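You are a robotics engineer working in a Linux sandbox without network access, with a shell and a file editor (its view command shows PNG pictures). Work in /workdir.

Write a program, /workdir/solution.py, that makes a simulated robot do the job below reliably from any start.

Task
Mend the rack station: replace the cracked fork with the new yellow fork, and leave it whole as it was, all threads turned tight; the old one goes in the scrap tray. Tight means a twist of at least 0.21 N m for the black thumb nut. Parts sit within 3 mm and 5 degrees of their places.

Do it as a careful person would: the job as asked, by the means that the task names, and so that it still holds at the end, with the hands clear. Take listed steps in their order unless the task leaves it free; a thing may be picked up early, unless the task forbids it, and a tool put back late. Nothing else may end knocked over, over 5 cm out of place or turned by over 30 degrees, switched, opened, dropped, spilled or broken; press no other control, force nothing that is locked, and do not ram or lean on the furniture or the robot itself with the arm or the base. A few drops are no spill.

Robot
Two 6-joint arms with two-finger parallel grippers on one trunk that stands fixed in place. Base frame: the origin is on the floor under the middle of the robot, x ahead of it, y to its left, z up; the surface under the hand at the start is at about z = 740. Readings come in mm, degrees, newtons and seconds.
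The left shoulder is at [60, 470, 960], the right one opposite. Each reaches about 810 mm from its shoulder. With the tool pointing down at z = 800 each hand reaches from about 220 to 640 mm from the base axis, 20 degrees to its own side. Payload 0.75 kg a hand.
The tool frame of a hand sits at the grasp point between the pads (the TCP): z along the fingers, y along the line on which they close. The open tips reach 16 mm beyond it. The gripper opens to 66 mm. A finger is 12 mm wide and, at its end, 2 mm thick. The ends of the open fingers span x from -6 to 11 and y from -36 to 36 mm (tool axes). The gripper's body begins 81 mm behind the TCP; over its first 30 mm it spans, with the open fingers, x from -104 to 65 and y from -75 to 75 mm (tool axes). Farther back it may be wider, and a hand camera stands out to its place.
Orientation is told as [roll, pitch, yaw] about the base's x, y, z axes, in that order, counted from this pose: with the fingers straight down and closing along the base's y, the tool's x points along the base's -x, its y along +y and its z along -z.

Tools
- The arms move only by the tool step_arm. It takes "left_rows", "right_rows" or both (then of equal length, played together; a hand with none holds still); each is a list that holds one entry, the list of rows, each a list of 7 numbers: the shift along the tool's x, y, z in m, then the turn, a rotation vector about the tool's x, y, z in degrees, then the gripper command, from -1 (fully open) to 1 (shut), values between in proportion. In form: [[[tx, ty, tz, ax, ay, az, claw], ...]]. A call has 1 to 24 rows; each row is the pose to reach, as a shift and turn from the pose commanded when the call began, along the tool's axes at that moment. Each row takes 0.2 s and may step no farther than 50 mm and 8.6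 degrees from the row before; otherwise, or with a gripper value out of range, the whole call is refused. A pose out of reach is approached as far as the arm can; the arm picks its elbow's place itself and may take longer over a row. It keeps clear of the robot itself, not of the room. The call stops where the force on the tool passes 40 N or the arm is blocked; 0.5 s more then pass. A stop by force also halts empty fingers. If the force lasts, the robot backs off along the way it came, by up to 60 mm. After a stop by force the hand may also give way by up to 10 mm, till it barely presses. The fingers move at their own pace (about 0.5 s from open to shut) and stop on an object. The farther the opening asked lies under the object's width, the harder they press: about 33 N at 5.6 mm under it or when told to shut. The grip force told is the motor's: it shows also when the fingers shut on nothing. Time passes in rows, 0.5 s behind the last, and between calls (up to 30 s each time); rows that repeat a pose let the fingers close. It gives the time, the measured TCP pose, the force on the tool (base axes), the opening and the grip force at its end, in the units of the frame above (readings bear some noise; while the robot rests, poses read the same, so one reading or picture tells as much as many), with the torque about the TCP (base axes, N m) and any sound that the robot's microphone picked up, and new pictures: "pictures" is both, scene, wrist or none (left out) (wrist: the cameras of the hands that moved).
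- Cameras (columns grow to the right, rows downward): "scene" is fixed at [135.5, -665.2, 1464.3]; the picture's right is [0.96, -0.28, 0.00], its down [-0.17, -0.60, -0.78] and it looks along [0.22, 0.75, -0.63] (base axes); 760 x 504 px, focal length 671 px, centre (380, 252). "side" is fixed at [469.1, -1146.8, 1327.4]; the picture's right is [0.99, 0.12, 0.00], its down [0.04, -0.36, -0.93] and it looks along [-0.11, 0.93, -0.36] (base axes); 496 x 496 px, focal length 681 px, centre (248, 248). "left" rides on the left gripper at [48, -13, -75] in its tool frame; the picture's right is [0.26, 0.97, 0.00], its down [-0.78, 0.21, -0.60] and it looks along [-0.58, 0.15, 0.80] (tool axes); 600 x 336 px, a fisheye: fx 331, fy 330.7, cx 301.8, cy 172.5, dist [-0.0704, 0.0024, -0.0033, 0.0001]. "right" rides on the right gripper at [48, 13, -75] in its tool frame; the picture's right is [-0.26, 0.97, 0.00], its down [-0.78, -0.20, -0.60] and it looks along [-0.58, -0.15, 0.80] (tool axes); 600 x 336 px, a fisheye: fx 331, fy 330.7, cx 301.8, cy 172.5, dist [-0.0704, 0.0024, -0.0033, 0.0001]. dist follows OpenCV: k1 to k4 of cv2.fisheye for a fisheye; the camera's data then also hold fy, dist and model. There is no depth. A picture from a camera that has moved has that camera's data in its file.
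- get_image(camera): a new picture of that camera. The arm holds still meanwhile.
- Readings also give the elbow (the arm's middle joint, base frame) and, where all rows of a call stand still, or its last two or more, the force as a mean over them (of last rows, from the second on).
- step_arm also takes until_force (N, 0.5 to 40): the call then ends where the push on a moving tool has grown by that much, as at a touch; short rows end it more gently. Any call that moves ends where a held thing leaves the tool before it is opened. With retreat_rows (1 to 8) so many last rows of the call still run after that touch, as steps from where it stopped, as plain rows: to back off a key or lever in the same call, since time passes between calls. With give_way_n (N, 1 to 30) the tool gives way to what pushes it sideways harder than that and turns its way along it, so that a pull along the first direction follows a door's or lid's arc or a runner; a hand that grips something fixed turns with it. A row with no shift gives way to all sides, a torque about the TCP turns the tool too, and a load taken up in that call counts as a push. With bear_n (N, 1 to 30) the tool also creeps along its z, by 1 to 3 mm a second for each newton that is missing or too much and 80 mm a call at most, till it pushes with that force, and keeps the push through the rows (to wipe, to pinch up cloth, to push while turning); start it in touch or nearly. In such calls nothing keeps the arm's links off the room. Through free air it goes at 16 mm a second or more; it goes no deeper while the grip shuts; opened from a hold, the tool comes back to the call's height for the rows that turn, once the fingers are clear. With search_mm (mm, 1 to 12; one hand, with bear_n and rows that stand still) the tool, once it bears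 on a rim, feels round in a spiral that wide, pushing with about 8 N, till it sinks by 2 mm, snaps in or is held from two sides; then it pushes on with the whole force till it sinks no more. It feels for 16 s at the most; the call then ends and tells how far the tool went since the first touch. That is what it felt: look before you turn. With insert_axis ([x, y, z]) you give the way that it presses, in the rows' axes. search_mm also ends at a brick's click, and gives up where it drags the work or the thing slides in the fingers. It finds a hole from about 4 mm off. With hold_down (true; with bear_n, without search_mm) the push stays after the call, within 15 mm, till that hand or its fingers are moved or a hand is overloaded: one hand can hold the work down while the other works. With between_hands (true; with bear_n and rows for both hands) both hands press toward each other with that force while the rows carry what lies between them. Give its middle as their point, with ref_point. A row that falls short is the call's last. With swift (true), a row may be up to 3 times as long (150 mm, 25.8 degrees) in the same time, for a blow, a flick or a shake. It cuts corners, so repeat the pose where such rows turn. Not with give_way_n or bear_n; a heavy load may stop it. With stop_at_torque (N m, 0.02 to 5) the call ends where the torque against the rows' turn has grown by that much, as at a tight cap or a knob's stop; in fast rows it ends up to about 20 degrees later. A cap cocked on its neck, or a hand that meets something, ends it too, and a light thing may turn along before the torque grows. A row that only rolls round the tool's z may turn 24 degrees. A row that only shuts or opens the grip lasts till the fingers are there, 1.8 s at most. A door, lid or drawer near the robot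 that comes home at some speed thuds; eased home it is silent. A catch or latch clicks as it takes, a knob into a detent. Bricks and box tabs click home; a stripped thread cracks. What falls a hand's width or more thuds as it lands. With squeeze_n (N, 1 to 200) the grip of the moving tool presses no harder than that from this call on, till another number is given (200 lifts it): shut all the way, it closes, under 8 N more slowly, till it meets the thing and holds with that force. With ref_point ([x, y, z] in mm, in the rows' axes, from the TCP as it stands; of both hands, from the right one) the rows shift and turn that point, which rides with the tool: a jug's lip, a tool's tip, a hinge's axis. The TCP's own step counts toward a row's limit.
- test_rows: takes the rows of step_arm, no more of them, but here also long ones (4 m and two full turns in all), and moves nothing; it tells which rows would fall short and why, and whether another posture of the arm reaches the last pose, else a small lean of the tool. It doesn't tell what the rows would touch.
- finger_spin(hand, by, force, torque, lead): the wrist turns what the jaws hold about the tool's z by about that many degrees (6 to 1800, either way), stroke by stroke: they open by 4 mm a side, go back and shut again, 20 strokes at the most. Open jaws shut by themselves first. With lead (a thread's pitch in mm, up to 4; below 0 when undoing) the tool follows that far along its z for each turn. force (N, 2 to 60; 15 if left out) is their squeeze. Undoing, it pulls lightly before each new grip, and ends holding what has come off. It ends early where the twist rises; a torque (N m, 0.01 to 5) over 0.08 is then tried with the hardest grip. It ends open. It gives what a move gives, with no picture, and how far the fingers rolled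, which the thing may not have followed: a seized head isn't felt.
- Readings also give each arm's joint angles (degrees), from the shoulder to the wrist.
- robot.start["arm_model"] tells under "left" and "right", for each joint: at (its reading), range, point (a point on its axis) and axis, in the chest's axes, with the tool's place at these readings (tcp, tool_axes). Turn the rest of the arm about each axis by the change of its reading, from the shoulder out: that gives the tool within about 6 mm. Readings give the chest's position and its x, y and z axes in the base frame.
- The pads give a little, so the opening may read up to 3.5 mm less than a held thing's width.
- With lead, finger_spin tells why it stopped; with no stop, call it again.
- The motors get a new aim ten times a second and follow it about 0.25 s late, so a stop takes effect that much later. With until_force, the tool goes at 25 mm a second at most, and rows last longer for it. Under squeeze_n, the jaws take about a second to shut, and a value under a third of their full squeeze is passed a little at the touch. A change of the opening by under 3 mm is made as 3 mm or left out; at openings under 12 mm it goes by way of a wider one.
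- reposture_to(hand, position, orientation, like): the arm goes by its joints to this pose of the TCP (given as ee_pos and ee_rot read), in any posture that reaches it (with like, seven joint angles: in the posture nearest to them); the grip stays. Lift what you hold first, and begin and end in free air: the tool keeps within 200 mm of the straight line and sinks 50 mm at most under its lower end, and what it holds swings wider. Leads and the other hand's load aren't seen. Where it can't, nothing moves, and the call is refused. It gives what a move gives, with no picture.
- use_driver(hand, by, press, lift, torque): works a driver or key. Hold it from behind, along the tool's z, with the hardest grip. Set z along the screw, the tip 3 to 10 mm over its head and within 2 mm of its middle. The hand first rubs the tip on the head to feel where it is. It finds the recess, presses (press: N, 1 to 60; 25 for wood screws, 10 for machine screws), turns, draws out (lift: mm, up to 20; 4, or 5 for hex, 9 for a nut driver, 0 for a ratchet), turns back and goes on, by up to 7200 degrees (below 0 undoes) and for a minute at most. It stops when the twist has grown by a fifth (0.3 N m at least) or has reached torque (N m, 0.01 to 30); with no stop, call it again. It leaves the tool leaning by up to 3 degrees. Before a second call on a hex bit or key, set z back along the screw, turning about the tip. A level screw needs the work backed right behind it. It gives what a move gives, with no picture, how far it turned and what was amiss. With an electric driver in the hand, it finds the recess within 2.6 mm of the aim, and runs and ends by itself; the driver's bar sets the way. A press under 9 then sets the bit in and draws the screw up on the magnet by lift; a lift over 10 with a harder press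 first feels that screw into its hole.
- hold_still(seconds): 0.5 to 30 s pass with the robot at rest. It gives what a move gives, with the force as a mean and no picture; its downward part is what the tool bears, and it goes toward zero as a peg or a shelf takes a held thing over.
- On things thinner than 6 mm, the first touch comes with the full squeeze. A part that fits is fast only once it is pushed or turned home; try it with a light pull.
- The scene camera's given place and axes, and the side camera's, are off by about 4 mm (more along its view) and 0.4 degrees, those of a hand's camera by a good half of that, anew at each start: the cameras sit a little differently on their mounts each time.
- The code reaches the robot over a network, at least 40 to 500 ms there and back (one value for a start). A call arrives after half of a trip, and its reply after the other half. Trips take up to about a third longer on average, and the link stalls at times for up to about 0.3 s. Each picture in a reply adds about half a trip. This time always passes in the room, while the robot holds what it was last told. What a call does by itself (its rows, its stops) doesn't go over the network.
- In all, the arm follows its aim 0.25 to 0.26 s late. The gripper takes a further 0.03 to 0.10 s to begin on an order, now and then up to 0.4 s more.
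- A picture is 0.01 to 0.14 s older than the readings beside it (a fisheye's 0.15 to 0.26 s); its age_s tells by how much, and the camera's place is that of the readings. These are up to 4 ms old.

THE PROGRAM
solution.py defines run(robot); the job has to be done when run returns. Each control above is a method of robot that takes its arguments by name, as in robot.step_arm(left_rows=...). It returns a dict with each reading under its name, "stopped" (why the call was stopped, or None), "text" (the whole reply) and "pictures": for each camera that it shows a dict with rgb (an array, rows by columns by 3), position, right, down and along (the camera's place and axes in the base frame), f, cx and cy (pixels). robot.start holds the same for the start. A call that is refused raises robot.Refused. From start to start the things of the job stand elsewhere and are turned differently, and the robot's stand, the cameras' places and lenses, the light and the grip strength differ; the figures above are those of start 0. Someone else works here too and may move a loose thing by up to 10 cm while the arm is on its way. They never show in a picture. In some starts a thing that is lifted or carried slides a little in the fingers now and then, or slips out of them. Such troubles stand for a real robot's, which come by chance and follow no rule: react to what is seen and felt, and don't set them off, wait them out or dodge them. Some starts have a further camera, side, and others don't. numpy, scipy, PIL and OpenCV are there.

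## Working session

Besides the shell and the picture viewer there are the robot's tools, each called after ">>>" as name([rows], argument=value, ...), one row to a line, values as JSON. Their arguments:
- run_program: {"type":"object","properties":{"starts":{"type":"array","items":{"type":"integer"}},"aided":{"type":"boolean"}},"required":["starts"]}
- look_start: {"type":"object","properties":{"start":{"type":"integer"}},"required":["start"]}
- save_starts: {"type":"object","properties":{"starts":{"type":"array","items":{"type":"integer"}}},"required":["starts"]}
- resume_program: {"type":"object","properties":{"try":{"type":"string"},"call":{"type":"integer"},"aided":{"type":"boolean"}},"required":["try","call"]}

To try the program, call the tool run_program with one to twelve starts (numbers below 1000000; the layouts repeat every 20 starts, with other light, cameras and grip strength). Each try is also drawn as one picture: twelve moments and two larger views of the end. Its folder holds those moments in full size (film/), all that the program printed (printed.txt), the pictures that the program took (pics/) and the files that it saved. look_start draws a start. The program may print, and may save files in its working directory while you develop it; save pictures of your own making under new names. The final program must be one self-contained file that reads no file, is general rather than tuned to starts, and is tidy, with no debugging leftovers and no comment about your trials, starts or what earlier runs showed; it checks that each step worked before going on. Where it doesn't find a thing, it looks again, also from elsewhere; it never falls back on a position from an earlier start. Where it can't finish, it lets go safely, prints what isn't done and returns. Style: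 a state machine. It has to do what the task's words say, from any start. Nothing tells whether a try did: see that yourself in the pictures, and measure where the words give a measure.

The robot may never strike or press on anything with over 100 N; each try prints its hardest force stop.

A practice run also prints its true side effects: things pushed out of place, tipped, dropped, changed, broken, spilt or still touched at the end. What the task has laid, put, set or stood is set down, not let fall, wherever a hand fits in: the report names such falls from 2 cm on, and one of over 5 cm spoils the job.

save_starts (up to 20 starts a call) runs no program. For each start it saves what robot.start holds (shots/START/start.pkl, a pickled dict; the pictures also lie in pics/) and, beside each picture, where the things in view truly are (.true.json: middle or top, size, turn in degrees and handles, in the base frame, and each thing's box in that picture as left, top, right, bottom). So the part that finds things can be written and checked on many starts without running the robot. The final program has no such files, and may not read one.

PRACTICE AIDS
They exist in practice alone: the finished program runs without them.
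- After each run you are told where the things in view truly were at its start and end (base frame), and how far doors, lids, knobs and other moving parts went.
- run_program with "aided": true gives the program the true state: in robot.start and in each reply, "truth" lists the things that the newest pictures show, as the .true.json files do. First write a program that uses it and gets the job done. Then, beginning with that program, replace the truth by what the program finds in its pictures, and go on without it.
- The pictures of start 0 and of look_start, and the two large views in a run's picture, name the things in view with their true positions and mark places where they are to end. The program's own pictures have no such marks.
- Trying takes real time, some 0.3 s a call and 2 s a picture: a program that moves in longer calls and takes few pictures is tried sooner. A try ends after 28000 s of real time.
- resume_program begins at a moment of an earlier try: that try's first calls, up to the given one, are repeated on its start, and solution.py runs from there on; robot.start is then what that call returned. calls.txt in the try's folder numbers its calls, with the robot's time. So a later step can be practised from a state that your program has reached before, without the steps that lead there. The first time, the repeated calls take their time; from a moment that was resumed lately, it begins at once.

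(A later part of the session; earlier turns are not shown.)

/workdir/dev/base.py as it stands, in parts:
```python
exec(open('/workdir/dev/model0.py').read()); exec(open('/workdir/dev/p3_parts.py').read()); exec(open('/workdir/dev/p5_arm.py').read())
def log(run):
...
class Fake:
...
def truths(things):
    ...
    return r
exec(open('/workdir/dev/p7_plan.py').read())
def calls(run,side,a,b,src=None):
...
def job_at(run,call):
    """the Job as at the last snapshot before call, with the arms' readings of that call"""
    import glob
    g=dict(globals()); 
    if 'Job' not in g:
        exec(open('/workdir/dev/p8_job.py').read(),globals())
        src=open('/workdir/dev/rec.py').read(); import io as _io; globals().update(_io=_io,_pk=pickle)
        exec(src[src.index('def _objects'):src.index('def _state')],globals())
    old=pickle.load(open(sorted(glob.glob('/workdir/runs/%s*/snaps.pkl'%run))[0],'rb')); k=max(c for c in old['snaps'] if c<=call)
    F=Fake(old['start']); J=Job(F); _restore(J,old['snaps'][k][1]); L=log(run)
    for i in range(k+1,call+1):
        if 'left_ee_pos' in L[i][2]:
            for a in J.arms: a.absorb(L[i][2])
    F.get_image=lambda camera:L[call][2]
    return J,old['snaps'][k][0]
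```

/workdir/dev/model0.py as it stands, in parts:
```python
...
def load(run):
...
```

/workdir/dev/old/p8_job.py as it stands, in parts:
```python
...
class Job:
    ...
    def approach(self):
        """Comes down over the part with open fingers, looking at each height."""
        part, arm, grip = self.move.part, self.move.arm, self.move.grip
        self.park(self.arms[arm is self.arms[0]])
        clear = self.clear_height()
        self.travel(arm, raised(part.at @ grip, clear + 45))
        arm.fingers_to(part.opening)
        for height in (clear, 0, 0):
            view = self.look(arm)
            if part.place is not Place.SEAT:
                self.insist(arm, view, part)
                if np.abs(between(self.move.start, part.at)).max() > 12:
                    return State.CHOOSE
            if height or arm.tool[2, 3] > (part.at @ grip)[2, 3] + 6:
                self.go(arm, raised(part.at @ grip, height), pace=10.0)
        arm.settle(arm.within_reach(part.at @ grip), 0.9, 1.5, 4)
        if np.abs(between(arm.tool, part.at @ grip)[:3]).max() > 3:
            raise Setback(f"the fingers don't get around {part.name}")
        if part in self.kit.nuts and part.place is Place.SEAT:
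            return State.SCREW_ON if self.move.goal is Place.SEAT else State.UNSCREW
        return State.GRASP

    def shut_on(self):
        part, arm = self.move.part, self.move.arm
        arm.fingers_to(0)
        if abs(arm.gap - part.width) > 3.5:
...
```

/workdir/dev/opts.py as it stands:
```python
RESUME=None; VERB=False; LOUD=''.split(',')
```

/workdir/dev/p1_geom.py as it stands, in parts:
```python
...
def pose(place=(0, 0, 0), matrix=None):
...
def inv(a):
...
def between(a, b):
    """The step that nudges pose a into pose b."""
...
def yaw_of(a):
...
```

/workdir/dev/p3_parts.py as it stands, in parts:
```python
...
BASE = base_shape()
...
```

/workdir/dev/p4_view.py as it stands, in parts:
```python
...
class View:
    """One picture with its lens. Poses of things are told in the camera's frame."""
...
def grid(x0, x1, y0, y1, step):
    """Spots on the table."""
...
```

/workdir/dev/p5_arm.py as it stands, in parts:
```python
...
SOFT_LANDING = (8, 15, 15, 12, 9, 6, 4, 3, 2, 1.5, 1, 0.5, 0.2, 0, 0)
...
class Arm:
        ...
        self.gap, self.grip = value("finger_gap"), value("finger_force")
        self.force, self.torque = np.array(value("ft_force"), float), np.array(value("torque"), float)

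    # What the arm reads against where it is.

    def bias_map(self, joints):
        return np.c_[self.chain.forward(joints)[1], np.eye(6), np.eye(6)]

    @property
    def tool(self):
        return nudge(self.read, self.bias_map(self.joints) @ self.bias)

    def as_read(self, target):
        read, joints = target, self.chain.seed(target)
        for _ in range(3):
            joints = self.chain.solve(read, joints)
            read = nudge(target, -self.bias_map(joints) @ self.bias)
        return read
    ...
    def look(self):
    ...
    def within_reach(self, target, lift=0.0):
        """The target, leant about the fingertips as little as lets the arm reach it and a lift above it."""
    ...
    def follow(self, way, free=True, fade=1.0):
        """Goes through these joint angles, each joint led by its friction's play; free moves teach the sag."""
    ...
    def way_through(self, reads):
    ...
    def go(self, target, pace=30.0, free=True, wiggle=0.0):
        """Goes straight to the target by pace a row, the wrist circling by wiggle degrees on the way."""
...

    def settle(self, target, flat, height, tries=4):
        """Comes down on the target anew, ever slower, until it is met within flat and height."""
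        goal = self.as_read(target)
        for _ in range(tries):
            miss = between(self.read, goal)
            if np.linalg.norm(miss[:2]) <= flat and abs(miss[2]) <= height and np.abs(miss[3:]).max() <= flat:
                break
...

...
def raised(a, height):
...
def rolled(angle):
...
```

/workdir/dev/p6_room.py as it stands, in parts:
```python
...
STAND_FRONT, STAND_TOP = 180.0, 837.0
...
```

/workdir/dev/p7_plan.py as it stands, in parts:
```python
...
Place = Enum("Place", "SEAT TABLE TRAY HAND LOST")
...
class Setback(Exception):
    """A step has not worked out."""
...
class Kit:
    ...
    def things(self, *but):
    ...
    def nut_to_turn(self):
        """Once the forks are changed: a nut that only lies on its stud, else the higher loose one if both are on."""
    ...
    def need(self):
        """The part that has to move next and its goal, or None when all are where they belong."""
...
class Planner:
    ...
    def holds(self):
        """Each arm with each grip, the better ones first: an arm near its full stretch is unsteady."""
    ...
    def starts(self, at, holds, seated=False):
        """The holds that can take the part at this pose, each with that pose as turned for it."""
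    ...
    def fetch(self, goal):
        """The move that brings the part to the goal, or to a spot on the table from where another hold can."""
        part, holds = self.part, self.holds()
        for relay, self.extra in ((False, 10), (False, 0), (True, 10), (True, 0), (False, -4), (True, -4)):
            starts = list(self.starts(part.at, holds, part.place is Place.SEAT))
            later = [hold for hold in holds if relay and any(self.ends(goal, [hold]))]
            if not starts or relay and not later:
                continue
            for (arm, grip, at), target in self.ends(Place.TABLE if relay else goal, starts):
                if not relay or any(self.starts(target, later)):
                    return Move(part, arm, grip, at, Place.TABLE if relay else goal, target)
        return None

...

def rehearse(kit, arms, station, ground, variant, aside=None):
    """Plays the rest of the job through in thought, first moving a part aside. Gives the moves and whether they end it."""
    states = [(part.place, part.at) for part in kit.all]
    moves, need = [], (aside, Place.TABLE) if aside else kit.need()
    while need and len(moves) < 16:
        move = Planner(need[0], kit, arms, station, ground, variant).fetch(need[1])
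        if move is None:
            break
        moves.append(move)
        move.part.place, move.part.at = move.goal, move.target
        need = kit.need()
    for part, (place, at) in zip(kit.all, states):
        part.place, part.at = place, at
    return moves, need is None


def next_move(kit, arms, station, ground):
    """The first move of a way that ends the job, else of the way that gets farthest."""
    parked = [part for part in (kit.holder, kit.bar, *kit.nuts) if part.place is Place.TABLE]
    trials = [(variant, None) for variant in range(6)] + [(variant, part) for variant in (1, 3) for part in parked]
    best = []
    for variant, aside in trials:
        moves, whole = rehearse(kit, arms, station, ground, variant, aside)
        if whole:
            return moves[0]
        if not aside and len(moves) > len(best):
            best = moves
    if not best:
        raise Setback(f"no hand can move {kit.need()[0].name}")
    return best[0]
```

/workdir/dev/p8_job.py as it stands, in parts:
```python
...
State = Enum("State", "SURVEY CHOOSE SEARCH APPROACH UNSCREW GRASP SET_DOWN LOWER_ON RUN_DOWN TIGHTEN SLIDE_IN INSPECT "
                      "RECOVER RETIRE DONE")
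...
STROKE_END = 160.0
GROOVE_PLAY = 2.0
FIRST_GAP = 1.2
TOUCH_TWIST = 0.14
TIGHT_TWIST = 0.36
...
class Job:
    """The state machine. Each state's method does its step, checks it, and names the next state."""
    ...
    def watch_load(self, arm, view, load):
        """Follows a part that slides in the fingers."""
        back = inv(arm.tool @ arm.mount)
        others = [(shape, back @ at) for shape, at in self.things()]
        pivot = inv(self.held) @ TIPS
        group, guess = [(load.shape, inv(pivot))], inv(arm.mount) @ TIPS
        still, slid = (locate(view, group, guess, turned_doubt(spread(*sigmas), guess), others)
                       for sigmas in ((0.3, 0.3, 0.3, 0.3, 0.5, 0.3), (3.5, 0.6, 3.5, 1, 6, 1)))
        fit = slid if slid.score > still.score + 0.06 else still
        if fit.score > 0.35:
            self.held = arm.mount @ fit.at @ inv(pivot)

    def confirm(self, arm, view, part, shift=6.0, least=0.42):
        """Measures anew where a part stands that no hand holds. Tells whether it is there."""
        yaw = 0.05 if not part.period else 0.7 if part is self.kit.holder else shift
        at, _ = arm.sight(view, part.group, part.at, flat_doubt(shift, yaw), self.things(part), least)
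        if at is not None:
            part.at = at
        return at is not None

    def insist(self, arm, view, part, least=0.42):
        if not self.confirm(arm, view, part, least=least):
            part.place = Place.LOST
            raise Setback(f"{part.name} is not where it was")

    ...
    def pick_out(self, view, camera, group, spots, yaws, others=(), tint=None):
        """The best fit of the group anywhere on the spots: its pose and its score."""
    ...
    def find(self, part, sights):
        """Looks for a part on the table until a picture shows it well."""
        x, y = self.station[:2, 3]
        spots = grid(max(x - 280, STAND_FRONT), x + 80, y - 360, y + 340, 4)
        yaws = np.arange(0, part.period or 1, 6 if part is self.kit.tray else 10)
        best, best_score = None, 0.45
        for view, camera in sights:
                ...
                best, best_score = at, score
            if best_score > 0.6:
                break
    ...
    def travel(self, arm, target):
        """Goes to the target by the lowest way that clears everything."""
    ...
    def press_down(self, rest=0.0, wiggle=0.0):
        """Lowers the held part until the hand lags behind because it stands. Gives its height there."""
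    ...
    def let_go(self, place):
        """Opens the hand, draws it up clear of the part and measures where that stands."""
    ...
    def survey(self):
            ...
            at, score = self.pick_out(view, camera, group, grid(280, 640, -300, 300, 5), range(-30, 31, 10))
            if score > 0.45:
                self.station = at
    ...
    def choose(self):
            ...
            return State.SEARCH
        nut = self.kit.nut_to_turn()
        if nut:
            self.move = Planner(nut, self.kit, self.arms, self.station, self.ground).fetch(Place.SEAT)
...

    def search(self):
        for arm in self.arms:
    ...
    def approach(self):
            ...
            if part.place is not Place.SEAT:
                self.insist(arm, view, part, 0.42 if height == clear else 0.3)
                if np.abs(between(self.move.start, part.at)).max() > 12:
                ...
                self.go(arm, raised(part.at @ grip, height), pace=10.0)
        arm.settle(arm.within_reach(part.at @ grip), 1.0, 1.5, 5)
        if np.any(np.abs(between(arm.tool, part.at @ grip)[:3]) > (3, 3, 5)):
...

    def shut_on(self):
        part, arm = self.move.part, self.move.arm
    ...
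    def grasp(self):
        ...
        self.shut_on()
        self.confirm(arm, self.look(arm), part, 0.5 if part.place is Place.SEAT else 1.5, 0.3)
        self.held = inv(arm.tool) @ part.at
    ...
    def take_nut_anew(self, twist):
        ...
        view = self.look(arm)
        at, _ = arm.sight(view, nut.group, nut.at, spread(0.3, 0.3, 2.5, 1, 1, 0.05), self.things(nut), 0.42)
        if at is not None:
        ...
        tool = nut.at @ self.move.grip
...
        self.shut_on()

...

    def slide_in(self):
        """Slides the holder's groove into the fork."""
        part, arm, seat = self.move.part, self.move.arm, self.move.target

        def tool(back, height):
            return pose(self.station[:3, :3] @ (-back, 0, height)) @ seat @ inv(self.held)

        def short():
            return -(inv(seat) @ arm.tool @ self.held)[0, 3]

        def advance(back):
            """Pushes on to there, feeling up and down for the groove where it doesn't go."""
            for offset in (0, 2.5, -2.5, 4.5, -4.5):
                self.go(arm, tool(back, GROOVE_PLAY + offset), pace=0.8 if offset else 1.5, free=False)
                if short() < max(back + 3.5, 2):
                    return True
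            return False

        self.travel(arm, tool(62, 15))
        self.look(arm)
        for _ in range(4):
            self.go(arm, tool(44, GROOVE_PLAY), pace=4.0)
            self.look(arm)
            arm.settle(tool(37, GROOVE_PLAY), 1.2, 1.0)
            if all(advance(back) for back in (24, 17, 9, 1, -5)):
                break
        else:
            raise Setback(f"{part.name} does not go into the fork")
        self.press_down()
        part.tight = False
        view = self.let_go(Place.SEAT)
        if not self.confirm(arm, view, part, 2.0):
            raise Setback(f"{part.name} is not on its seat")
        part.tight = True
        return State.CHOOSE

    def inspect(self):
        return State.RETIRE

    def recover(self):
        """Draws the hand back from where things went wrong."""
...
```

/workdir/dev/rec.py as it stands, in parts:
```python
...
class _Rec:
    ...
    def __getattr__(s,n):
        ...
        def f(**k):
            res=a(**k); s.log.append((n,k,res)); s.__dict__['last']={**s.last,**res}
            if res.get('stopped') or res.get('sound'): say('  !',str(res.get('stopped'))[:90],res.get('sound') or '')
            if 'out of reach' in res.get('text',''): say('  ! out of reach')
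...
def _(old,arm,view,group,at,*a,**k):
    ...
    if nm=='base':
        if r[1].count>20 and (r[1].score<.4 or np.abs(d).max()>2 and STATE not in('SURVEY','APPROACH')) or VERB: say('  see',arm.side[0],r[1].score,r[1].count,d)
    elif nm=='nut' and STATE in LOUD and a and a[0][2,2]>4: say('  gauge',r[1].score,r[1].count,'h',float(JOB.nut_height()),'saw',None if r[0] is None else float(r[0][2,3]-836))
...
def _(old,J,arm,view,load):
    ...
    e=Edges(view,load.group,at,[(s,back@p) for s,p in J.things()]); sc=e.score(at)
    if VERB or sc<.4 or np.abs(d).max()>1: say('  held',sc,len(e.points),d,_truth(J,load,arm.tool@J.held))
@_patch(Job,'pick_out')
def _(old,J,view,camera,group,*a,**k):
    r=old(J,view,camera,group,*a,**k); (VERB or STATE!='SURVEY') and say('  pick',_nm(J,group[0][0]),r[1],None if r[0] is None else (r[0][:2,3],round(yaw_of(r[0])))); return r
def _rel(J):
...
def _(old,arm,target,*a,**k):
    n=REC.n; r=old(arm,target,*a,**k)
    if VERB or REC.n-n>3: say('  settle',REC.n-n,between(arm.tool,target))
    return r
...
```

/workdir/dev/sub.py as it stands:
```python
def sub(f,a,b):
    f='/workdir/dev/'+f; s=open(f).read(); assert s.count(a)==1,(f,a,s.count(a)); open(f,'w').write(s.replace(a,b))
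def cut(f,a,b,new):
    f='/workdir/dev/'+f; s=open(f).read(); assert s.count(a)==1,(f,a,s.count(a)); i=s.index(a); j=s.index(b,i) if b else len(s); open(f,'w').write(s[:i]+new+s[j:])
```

```bash
cd /workdir && python3 - <<'E'
exec(open('dev/sub.py').read())
cut('p8_job.py',"    def slide_in(self):","    def inspect(self):",'''    def slide_in(self):
        """Slides the holder's groove into the fork, feeling sideways and up and down where it doesn't go."""
        part, arm, fork = self.move.part, self.move.arm, self.kit.new_fork
        seat = self.move.target = fork.at @ inv(fork.seat) @ part.seat
        groove = np.array([0, 0, GROOVE_PLAY])

        def tool(x, side=0.0, height=0.0):
            return seat @ pose(groove + (x, side, height)) @ inv(self.held)

        def where():
            return (inv(seat) @ arm.tool @ self.held)[:3, 3] - groove

        def push_home():
            feels, wish, trim = iter(GROOVE_FEELS), np.zeros(2), np.zeros(2)
            while where()[0] < -1.5:
                before = where()[0]
                self.go(arm, tool(min(before + 11, 6), *wish + trim), pace=0.9, free=False, wiggle=0.15)
                trim = np.clip(trim + 0.6 * (wish - where()[1:]), -3, 3)
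                if where()[0] < min(before + 4, -1.5):
                    wish = next(feels, None)
                    if wish is None:
                        return False
                    self.go(arm, tool(where()[0] - 4, *wish + trim), pace=1.5, free=False)
            return True

        self.travel(arm, tool(-62, 0, 13))
        self.look(arm)
        for _ in range(3):
            self.go(arm, tool(-46), pace=4.0)
            self.look(arm)
            arm.settle(tool(-38), 1.2, 1.0)
            if push_home():
                break
        else:
            raise Setback(f"{part.name} does not go into the fork")
        self.go(arm, tool(4), pace=1.0, free=False, wiggle=0.15)
        self.press_down()
        part.tight = False
        view = self.let_go(Place.SEAT)
        if not self.confirm(arm, view, part, 2.0) or np.linalg.norm(between(seat, part.at)[:2]) > 2.5:
            raise Setback(f"{part.name} is not on its seat")
        part.tight = True
        return State.CHOOSE

''')
sub('p8_job.py',"GROOVE_PLAY = 2.0\n","GROOVE_PLAY = 2.0\nGROOVE_FEELS = np.array([(0, 0), (-2, 0), (2, 0), (0, 1.5), (0, -1.5), (-3.5, 0), (3.5, 0)], float)\n")
cut('p8_job.py',"        nut = self.kit.nut_to_turn()\n        if nut:","    def search(self):",'''        if not self.kit.nut_to_turn() and not self.kit.need():
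            return State.INSPECT
        self.move = None
        self.move = next_move(self.kit, self.arms, self.station, self.ground)
        if self.move.part.place is not Place.SEAT:
            self.move.part.at = self.move.start
        return State.APPROACH

''')
cut('p8_job.py',"        arm.settle(arm.within_reach(part.at @ grip), 1.0, 1.5, 5)","    def shut_on",'''        if part in self.kit.nuts and part.place is Place.SEAT:
            return State.UNSCREW if self.move.goal is not Place.SEAT else State.TIGHTEN if part.run_down else State.RUN_DOWN
        if not arm.settle(arm.within_reach(part.at @ grip), 0.9, 1.2):
            raise Setback(f"the fingers don't get around {part.name}")
        return State.GRASP

''')
sub('p8_job.py',"""        arm.settle(tool @ rolled(yaw_of(inv(tool) @ arm.tool)), 1.3, 3.0, 5)
""","""        if not arm.settle(tool @ rolled(yaw_of(inv(tool) @ arm.tool)), 1.3, 2.5):
            raise Setback(f"the fingers don't get around {nut.name}")
""")
cut('p5_arm.py',"    def settle(self","    @property\n    def twist",'''    def settle(self, target, flat, height):
        """Lands on the target anew until it is met within flat and height, which widen try by try. Tells if it is."""
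        goal = self.as_read(target)
        for slack in (1, 1, 1.2, 1.4, 1.7, 2.0, 2.3, 2.6):
            miss = between(self.read, goal) / slack
            if np.linalg.norm(miss[:2]) <= flat and abs(miss[2]) <= height and np.abs(miss[3:]).max() <= flat:
                return True
            self.follow(self.way_through(raised(goal, rise) for rise in SOFT_LANDING), fade=0.8)
        return False

''')
sub('p7_plan.py',"""            starts = list(self.starts(part.at, holds, part.place is Place.SEAT))
""","""            starts = list(self.starts(self.seat if seated else part.at, holds, seated))
""")
sub('p7_plan.py',"        part, holds = self.part, self.holds()\n","        part, holds, seated = self.part, self.holds(), self.part.place is Place.SEAT\n")
sub('p7_plan.py',"    moves, need = [], (aside, Place.TABLE) if aside else kit.need()\n","    moves, need = [], first or kit.need()\n")
sub('p7_plan.py',"def rehearse(kit, arms, station, ground, variant, aside=None):","def rehearse(kit, arms, station, ground, variant, first=None):")
sub('p7_plan.py',"in thought, first moving a part aside. Gives","in thought, after a first need if given. Gives")
cut('p7_plan.py',"    parked = [part for",None,'''    nut = kit.nut_to_turn()
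    first = (nut, Place.SEAT) if nut else None
    parked = [part for part in (kit.holder, kit.bar, *kit.nuts) if part.place is Place.TABLE]
    trials = [(variant, first) for variant in range(6)]
    trials += [(variant, (part, Place.TABLE)) for variant in (1, 3) for part in parked]
    best = []
    for variant, opening in trials:
        moves, whole = rehearse(kit, arms, station, ground, variant, opening)
        if whole:
            return moves[0]
        if opening == first and len(moves) > len(best):
            best = moves
    if not best:
        raise Setback(f"no hand can move {(first or kit.need())[0].name}")
    return best[0]


''')
# thresholds for the new scores
sub('p8_job.py',"if fit.score > 0.35:","if fit.score > 0.42:")
sub('p8_job.py',"def confirm(self, arm, view, part, shift=6.0, least=0.42):","def confirm(self, arm, view, part, shift=6.0, least=0.5):")
sub('p8_job.py',"def insist(self, arm, view, part, least=0.42):","def insist(self, arm, view, part, least=0.5):")
sub('p8_job.py',"0.42 if height == clear else 0.3","0.5 if height == clear else 0.4")
sub('p8_job.py',"else 1.5, 0.3)","else 1.5, 0.4)")
sub('p8_job.py',"self.things(nut), 0.42)","self.things(nut))")
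sub('p8_job.py',"best, best_score = None, 0.45","best, best_score = None, 0.52")
sub('p8_job.py',"if best_score > 0.6:","if best_score > 0.68:")
sub('p8_job.py',"if score > 0.45:","if score > 0.52:")
sub('rec.py',"r[1].score<.4 or np","r[1].score<.42 or np")
sub('rec.py',"if VERB or sc<.4 or np.abs(d).max()>1:","if VERB or sc<.45 or np.abs(d).max()>2.5:")
sub('rec.py',"if VERB or REC.n-n>3:","if VERB or REC.n-n>5:")
sub('rec.py',"(VERB or STATE!='SURVEY') and","(VERB or STATE!='SURVEY' or STATE in LOUD) and")
sub('rec.py',"if res.get('stopped') or res.get('sound'):","if res.get('stopped') and 'torque grew' not in res['stopped'] or res.get('sound'):")
E
cat > dev/evalfind.py <<'E'
# survey's searches on the pictures of the runs, against the truth
import sys,glob,multiprocessing as mp
exec(open('/workdir/dev/base.py').read()); exec(open('/workdir/dev/p8_job.py').read()); cv2.setNumThreads(1)
def one(n):
    import json
    st=pickle.load(open(f'/workdir/shots/{n}/start.pkl','rb')); tr=truths(json.load(open(sorted(glob.glob(f'/workdir/shots/{n}/pics/*scene.true.json'))[0]))['things'])
    J=Job(Fake(st)); k=J.kit; v=View(st['pictures']['scene']); seated=[k.old_fork,k.bar,*k.nuts,k.holder]
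    at,sc=J.pick_out(v,v.told,[(BASE,pose())]+[(p.shape,p.seat) for p in seated],grid(280,640,-300,300,5),range(-30,31,10))
    J.station=at if at is not None and sc>.5 else tr['S']; o='%2d S %.2f %2.0f'%(n,sc,np.abs(between(at,tr['S'])).max() if at is not None else 99)
    for p in seated: p.place,p.at=Place.SEAT,J.station@p.seat
    x,y=J.station[:2,3]; spots=grid(max(x-280,STAND_FRONT),x+80,y-360,y+340,4)
    for p,key in((k.tray,'T'),(k.new_fork,'F')):
        at,sc=J.pick_out(v,v.told,p.group,spots,np.arange(0,p.period,6 if key=='T' else 10),J.things(p),p.tint)
        o+='  %s %.2f %3.0f'%(key,sc,np.linalg.norm(between(at,tr[key])[:2]) if at is not None else 99); p.place,p.at=Place.TABLE,tr[key]
    return o
with mp.Pool(2) as p: R=p.map(one,range(20))
for i in range(10): print(R[i],' | ',R[i+10])
E
export OMP_NUM_THREADS=1; time python3 dev/evalfind.py
```

```text
 0 S 0.77  3  T 0.61   7  F 0.89   9  |  10 S 0.76  5  T 0.17 360  F 0.86   7
 1 S 0.77  5  T 0.85   7  F 0.92   6  |  11 S 0.76  4  T 0.86   3  F 0.89   5
 2 S 0.75  3  T 0.64   6  F 0.79   3  |  12 S 0.79  3  T 0.80   3  F 0.86   4
 3 S 0.74  8  T 0.81   9  F 0.87   7  |  13 S 0.83  8  T 0.77   9  F 0.89   8
 4 S 0.74  6  T 0.59  13  F 0.81   7  |  14 S 0.67 11  T 0.64  17  F 0.46  20
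 5 S 0.82  9  T 0.79   8  F 0.85  10  |  15 S 0.80  2  T 0.70   4  F 0.89   2
 6 S 0.77  6  T 0.66   5  F 0.90   8  |  16 S 0.76  8  T 0.81   8  F 0.87   7
 7 S 0.76  9  T 0.65   8  F 0.89  10  |  17 S 0.78 12  T 0.69  17  F 0.93  10
 8 S 0.74  4  T 0.84   2  F 0.80   4  |  18 S 0.75  8  T 0.65   9  F 0.54  11
 9 S 0.81  9  T 0.82  10  F 0.80  14  |  19 S 0.78  6  T 0.67   4  F 0.92   6
real	1m15.487s
user	2m16.273s
sys	0m0.968s
```

```bash
cd /workdir && ls dev && wc -l dev/p*.py && cat dev/r.sh dev/mk.sh
```

```text
ba0.py
base.py
base0.py
cal1.pkl
calfinger.py
calfork.py
calholder.py
calstation.py
dry.py
evalfind.py
evalset.py
holder_items.pkl
kin0.py
mk.sh
mkset.py
model0.py
mont.py
o.sh
old
opts.py
ov.py
p1_geom.py
p2_shapes.py
p3_parts.py
p4_view.py
p5_arm.py
p6_room.py
p7_plan.py
p8_job.py
parmodel.py
pics.py
r.sh
rec.py
sub.py
t.py
vis0.py
x1.py
x2.py
xh.py
   75 dev/p1_geom.py
  129 dev/p2_shapes.py
  135 dev/p3_parts.py
  270 dev/p4_view.py
  298 dev/p5_arm.py
  103 dev/p6_room.py
  234 dev/p7_plan.py
  513 dev/p8_job.py
   75 dev/parmodel.py
    6 dev/pics.py
 1838 total
# sh dev/r.sh [RUN CALL] [LOUD states]
if [ -n "$2" ]; then R="('$1',$2)"; else R=None; fi
echo "RESUME=$R; VERB=False; LOUD='$3'.split(',')" > /workdir/dev/opts.py; sh /workdir/dev/mk.sh rec.py
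cd /workdir/dev; cat p1_geom.py p2_shapes.py p3_parts.py p4_view.py p5_arm.py p6_room.py p7_plan.py p8_job.py "$@" > ../solution.py
```

```bash
cd /workdir && cat dev/p1_geom.py dev/p2_shapes.py dev/p3_parts.py
```

```text
from dataclasses import dataclass
from enum import Enum
from itertools import chain, islice

import cv2
import numpy as np
from scipy.spatial import ConvexHull
from scipy.spatial.transform import Rotation

# --------------------------------------------------------------------------
# Poses (4 x 4, millimetres and degrees)
# --------------------------------------------------------------------------

DOWN = np.diag([-1.0, 1.0, -1.0])
UP = np.array([0.0, 0.0, 1.0])


def unit(v):
    return v / (np.linalg.norm(v, axis=-1, keepdims=True) + 1e-12)


def turn(vector):
    return Rotation.from_rotvec(np.array(vector, float), degrees=True).as_matrix()


def turn_of(matrix):
    return Rotation.from_matrix(matrix[:3, :3]).as_rotvec(degrees=True)


def pose(place=(0, 0, 0), matrix=None):
    result = np.eye(4)
    result[:3, 3] = place
    if matrix is not None:
        result[:3, :3] = matrix
    return result


def upright(x, y, z, yaw=0.0):
    return pose((x, y, z), turn((0, 0, yaw)))


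def inv(a):
    return pose(-a[:3, :3].T @ a[:3, 3], a[:3, :3].T)


def carry(a, points):
    return np.asarray(points, float) @ a[:3, :3].T + a[:3, 3]


def nudge(a, step):
    """The pose shifted by step[:3] and turned about its own origin by step[3:]."""
    return pose(a[:3, 3] + step[:3], turn(step[3:]) @ a[:3, :3])


def between(a, b):
    """The step that nudges pose a into pose b."""
    return np.r_[b[:3, 3] - a[:3, 3], turn_of(b[:3, :3] @ a[:3, :3].T)]


def yaw_of(a):
    return float(np.degrees(np.arctan2(a[1, 0] - a[0, 1], a[0, 0] + a[1, 1])))


def tilt_of(a):
    return float(np.degrees(np.arccos(np.clip(abs(a[2, 2]), 0, 1))))


def wrap(angle, period=360.0):
    return (angle + period / 2) % period - period / 2


def spread(*sigmas):
    return np.diag(np.square(np.array(sigmas, float)))


# --------------------------------------------------------------------------
# Shapes: convex solids that hide things, and the edges that show in pictures
# --------------------------------------------------------------------------

# Rough looks of the materials: brightness, yellowness, redness, and how far the brightness may be off.
BLACK = (55, 0, 0, 15)
WHITE = (215, -5, 0, 15)
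STEEL = (140, -3, 0, 60)
DARK_STEEL = (100, 0, 0, 30)
OCHRE = (120, 90, 40, 30)
YELLOW = (200, 160, 25, 30)
BEIGE = (170, 20, 20, 20)
OLIVE = (115, 20, 10, 20)
RED = (105, 60, 140, 20)
GROUND = (170, 0, 0, 35)
GLARE = (250, 0, 0, 20)


def ring(radius, z, centre=(0, 0), count=16):
    angle = np.arange(count) * 2 * np.pi / count
    return np.c_[centre[0] + radius * np.cos(angle), centre[1] + radius * np.sin(angle), np.full(count, z)]


class Shape:
    """A rigid thing: its solids, its fixed edges and its round sides."""

    def __init__(self, step=2.0):
        self.step = step
        self.solids = []
        self.hulls = []
        self.sides = []
        self.points = np.zeros((0, 3))
        self.tangents = np.zeros((0, 3))

    def solid(self, corners, look):
        planes = np.unique(np.round(ConvexHull(corners).equations, 4), axis=0)
        corners = np.asarray(corners, float)
        self.hulls.append(corners)
        middle = (corners.min(0) + corners.max(0)) / 2
        self.solids.append((planes, np.array(look, float), middle, np.linalg.norm(corners - middle, axis=1).max()))

    def edge(self, a, b, margin=1.0):
        a, b = np.array(a, float), np.array(b, float)
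        length = np.linalg.norm(b - a)
        count = max(1, int((length - 2 * margin) / self.step + 0.5))
        share = 0.5 + (np.arange(count) - (count - 1) / 2) * self.step / length
        self.add(a + share[:, None] * (b - a), np.tile(unit(b - a), (count, 1)))

    def add(self, points, tangents):
        self.points = np.r_[self.points, points]
        self.tangents = np.r_[self.tangents, tangents]

    def circle(self, radius, z, centre=(0, 0), keep=None, fewest=12):
        points = ring(radius, z, centre, max(fewest, int(2 * np.pi * radius / self.step)))
        if keep is not None:
            points = points[keep(points)]
        self.add(points, unit(np.cross(UP, points - (centre[0], centre[1], z))))

    def outline(self, corners, z, closed=True):
        for a, b in zip(corners, corners[1:] + corners[:1] if closed else corners[1:]):
            self.edge((*a, z), (*b, z))

    def prism(self, corners, z0, z1, look, edges=True):
        self.solid([(*c, z) for c in corners for z in (z0, z1)], look)
        if edges:
            self.outline(corners, z0)
            self.outline(corners, z1)
            for c in corners:
                self.edge((*c, z0), (*c, z1))

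    def box(self, x0, x1, y0, y1, z0, z1, look, edges=True):
        self.prism([(x0, y0), (x1, y0), (x1, y1), (x0, y1)], z0, z1, look, edges)

    def round(self, r0, r1, z0, z1, look, centre=(0, 0), rims=(0, 1)):
        self.solid(np.r_[ring(r0, z0, centre, 20), ring(r1, z1, centre, 20)], look)
        for k in rims:
            self.circle((r0, r1)[k], (z0, z1)[k], centre)
        self.sides.append((np.array(centre, float), r0, r1, z0, z1))

    def spot(self, radius, z, centre, look):
        """The mouth of a hole in a level face."""
        self.solid(np.r_[ring(radius, z + 0.02, centre), ring(radius, z + 0.04, centre)], look)
        self.circle(radius, z + 0.04, centre, fewest=int(2 * radius ** 2))

    @property
    def middle(self):
        return (self.points.min(0) + self.points.max(0)) / 2

    def edges_from(self, eye):
        """All edge points and their directions, with the outlines of round sides as seen from eye."""
        points, tangents = [self.points], [self.tangents]
        for centre, r0, r1, z0, z1 in self.sides:
            slope = (r1 - r0) / (z1 - z0)
            offset = eye[:2] - centre
            cosine = (r0 + slope * (eye[2] - z0)) / (np.linalg.norm(offset) + 1e-9)
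            if abs(cosine) >= 0.98:
                continue
            count = max(1, int((z1 - z0) / self.step))
            share = (np.arange(count)[:, None] + 0.5) / count
            for sign in (-1, 1):
                angle = np.arctan2(offset[1], offset[0]) + sign * np.arccos(cosine)
                out = np.array([np.cos(angle), np.sin(angle)])
                a, b = np.r_[centre + r0 * out, z0], np.r_[centre + r1 * out, z1]
                points.append(a + share * (b - a))
                tangents.append(np.tile(unit(b - a), (count, 1)))
        return np.concatenate(points), np.concatenate(tangents)

    def hit(self, eye, rays, shrink=0.0):
        """For rays from eye: the distance to the nearest solid, and the look of the face that is met."""
        depth = np.full(len(rays), np.inf)
        looks = np.zeros((len(rays), 4))
        rise = np.zeros(len(rays))
        for planes, look, middle, radius in self.solids:
            along = rays @ (middle - eye)
            near = np.flatnonzero(np.sum((middle - eye) ** 2) - along ** 2 < radius ** 2)
            if not len(near):
                continue
            slope = rays[near] @ planes[:, :3].T
            slope[np.abs(slope) < 1e-9] = 1e-9
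            reach = -(planes[:, :3] @ eye + planes[:, 3] + shrink) / slope
            entries = np.where(slope < 0, reach, -np.inf)
            enter = entries.max(1)
            met = (enter < np.where(slope > 0, reach, np.inf).min(1)) & (enter > 0) & (enter < depth[near])
            depth[near[met]] = enter[met]
            looks[near[met]] = look
            rise[near[met]] = planes[entries[met].argmax(1), 2]
        return depth, looks * (0.75 + 0.25 * rise[:, None])


def finger_shapes(side):
    """A finger's blade and knuckle; the blade's tip lies at y = 0."""
    def at(x, y, z):
        return np.array([x, side * y, z])

    front = [at(8.7, 0, 14.9), at(8.7, 1.7, 14.9), at(14.9, 15.4, -16), at(21.3, 26.5, -46)]
    back = [at(-1.2, 0, 14.9), at(-12.2, 3.0, -16), at(-23.0, 6.0, -46)]
    blade = Shape(1.5)
    blade.solid(front + back + [at(-1.2, 1.7, 14.9), at(25.7, 8, -67), at(25.7, 33, -67), at(-30.6, 8, -67),
                                at(-30.6, 33, -67)], BLACK)
    for a, b in [(back[0], front[0]), *zip(front, front[1:]), *zip(back, back[1:])]:
        blade.edge(a, b, 0.3)
    knuckle = Shape(1.0)
    knuckle.round(12.0, 12.0, 3.0, 25.5, BLACK, rims=())
    return blade, knuckle


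FINGERS = {side: finger_shapes(side) for side in (-1, 1)}


def fingers(gap):
    """The fingers in the tool's frame."""
    group = []
    for side, (blade, knuckle) in FINGERS.items():
        group.append((blade, pose((0, side * gap / 2, 0))))
        group.append((knuckle, pose((16.3, side * gap / 2, -52.8), turn((-90 * side, 0, 0)))))
    return group


# The station's frame: origin on the table under the block's middle, the fork reaching out along -x.
BLOCK_TOP = 70.0
BAR_SEAT = 84.0
NUT_SEAT = 96.0
STUD_TOP = 110.5
PIN_TOP = 80.0
STUD_Y = 48.0
PIN_Y = 14.0
SLOT_X = -60.0
HOLDER_SEAT = 28.0
TRAY_FLOOR = 4.0
TABLE_Z = 740.0


def base_shape():
    shape = Shape()
    shape.box(-29.8, 29.8, -84.8, 84.8, 0, 6.2, BLACK)
    shape.box(-24.6, 24.6, -65.6, 65.6, 6.2, BLOCK_TOP, WHITE)
    label = [(-24.7, -60.3, 38.7), (-24.7, -25.8, 38.7), (-24.7, -25.8, 55.3), (-24.7, -60.3, 55.3)]
    shape.solid(label + [(x + 0.02, y, z) for x, y, z in label], BLACK)
    for a, b in zip(label, label[1:] + label[:1]):
        shape.edge(a, b)
    for side in (-1, 1):
        shape.round(3.9, 3.9, BLOCK_TOP, STUD_TOP, STEEL, (0, side * STUD_Y))
        shape.round(3.0, 3.0, BLOCK_TOP, PIN_TOP, STEEL, (0, side * PIN_Y))
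    return shape


def fork_shape(look):
    """Origin on the underside, between the two holes."""
    shape = Shape()
    shape.box(-23.8, 22, -28, 28, 0, 14, look)
    for side in (-1, 1):
        arc = [(SLOT_X + 18.5 * np.cos(a), side * 18.5 * np.sin(a)) for a in np.radians(np.linspace(0, 90, 7))]
        prong = [(-73, side * 18.5), (-82, side * 21.6), (-82, side * 26), (-76.2, side * 28)]
        for z in (0, 10):
            shape.outline(arc + prong + [(-23.8, side * 28)], z, closed=False)
        shape.prism([arc[-1], *prong, (SLOT_X, side * 28)], 0, 10, look, edges=False)
        for a, b in zip(arc[::2], arc[2::2]):
            shape.prism([a, b, (b[0], side * 28), (-23.8, side * 28), (-23.8, a[1])], 0, 10, look, edges=False)
        shape.spot(3.2, 14, (0, side * PIN_Y), DARK_STEEL)
    return shape


def bar_shape():
    """Origin under the middle; the bar lies along y."""
    shape = Shape()
    shape.box(-12, 12, -62, 62, 0, 12, STEEL)
    for side in (-1, 1):
        shape.spot(4.8, 12, (0, side * STUD_Y), BLACK)
    return shape


def nut_shape():
    """Origin under the hub."""
    shape = Shape(1.5)
    shape.round(8.05, 8.05, 0, 7.1, BLACK, rims=(0,))
    shape.round(14.7, 14.7, 7.1, 19, BLACK)
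    return shape


def holder_shape():
    """Origin under the nose; the flanges' flats face along x."""
    shape = Shape()
    for z0, z1 in ((34.8, 38.1), (52.1, 55.5)):
        rim = ring(23.4, 0, count=24)
        rim[:, 0] = np.clip(rim[:, 0], -21, 21)
        shape.solid(np.r_[rim + (0, 0, z0), rim + (0, 0, z1)], BEIGE)
        for z in (z0, z1):
            shape.circle(23.4, z, keep=lambda points: np.abs(points[:, 0]) < 20.5)
            for x in (-21, 21):
                shape.edge((x, -10, z), (x, 10, z))
    shape.round(15.4, 15.4, 0, 5.6, BLACK, rims=(0,))
    shape.round(18.4, 18.4, 5.6, 22, BLACK)
    shape.round(14, 14, 22, 34.8, DARK_STEEL, rims=())
    shape.round(18, 18, 38.1, 52.1, DARK_STEEL, rims=())
    shape.round(15.95, 8.63, 55.5, 104.65, OLIVE)
    shape.round(7.92, 7.92, 104.65, 108.4, BLACK, rims=(1,))
    shape.round(4.05, 4.05, 108.4, 117.5, BLACK, rims=())
    shape.round(4.05, 6.1, 117.5, 120, BLACK, rims=())
    shape.round(6.1, 6.1, 120, 123, BLACK, rims=(1,))
    return shape


def tray_shape():
    """Origin under the middle; the long sides lie along x."""
    shape = Shape(4.0)
    shape.box(-88, 88, -58, 58, 0, TRAY_FLOOR, RED, edges=False)
    for side in (-1, 1):
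        shape.box(-90, 90, side * 57, side * 60, 0, 25, RED, edges=False)
        shape.box(side * 87, side * 90, -60, 60, 0, 25, RED, edges=False)
        for z in (0, 25):
            shape.edge((-90, side * 60, z), (90, side * 60, z), 8)
            shape.edge((side * 90, -60, z), (side * 90, 60, z), 8)
    return shape


BASE = base_shape()
TRAY = tray_shape()
OLD_FORK = fork_shape(OCHRE)
NEW_FORK = fork_shape(YELLOW)
BAR = bar_shape()
NUT = nut_shape()
HOLDER = holder_shape()
```

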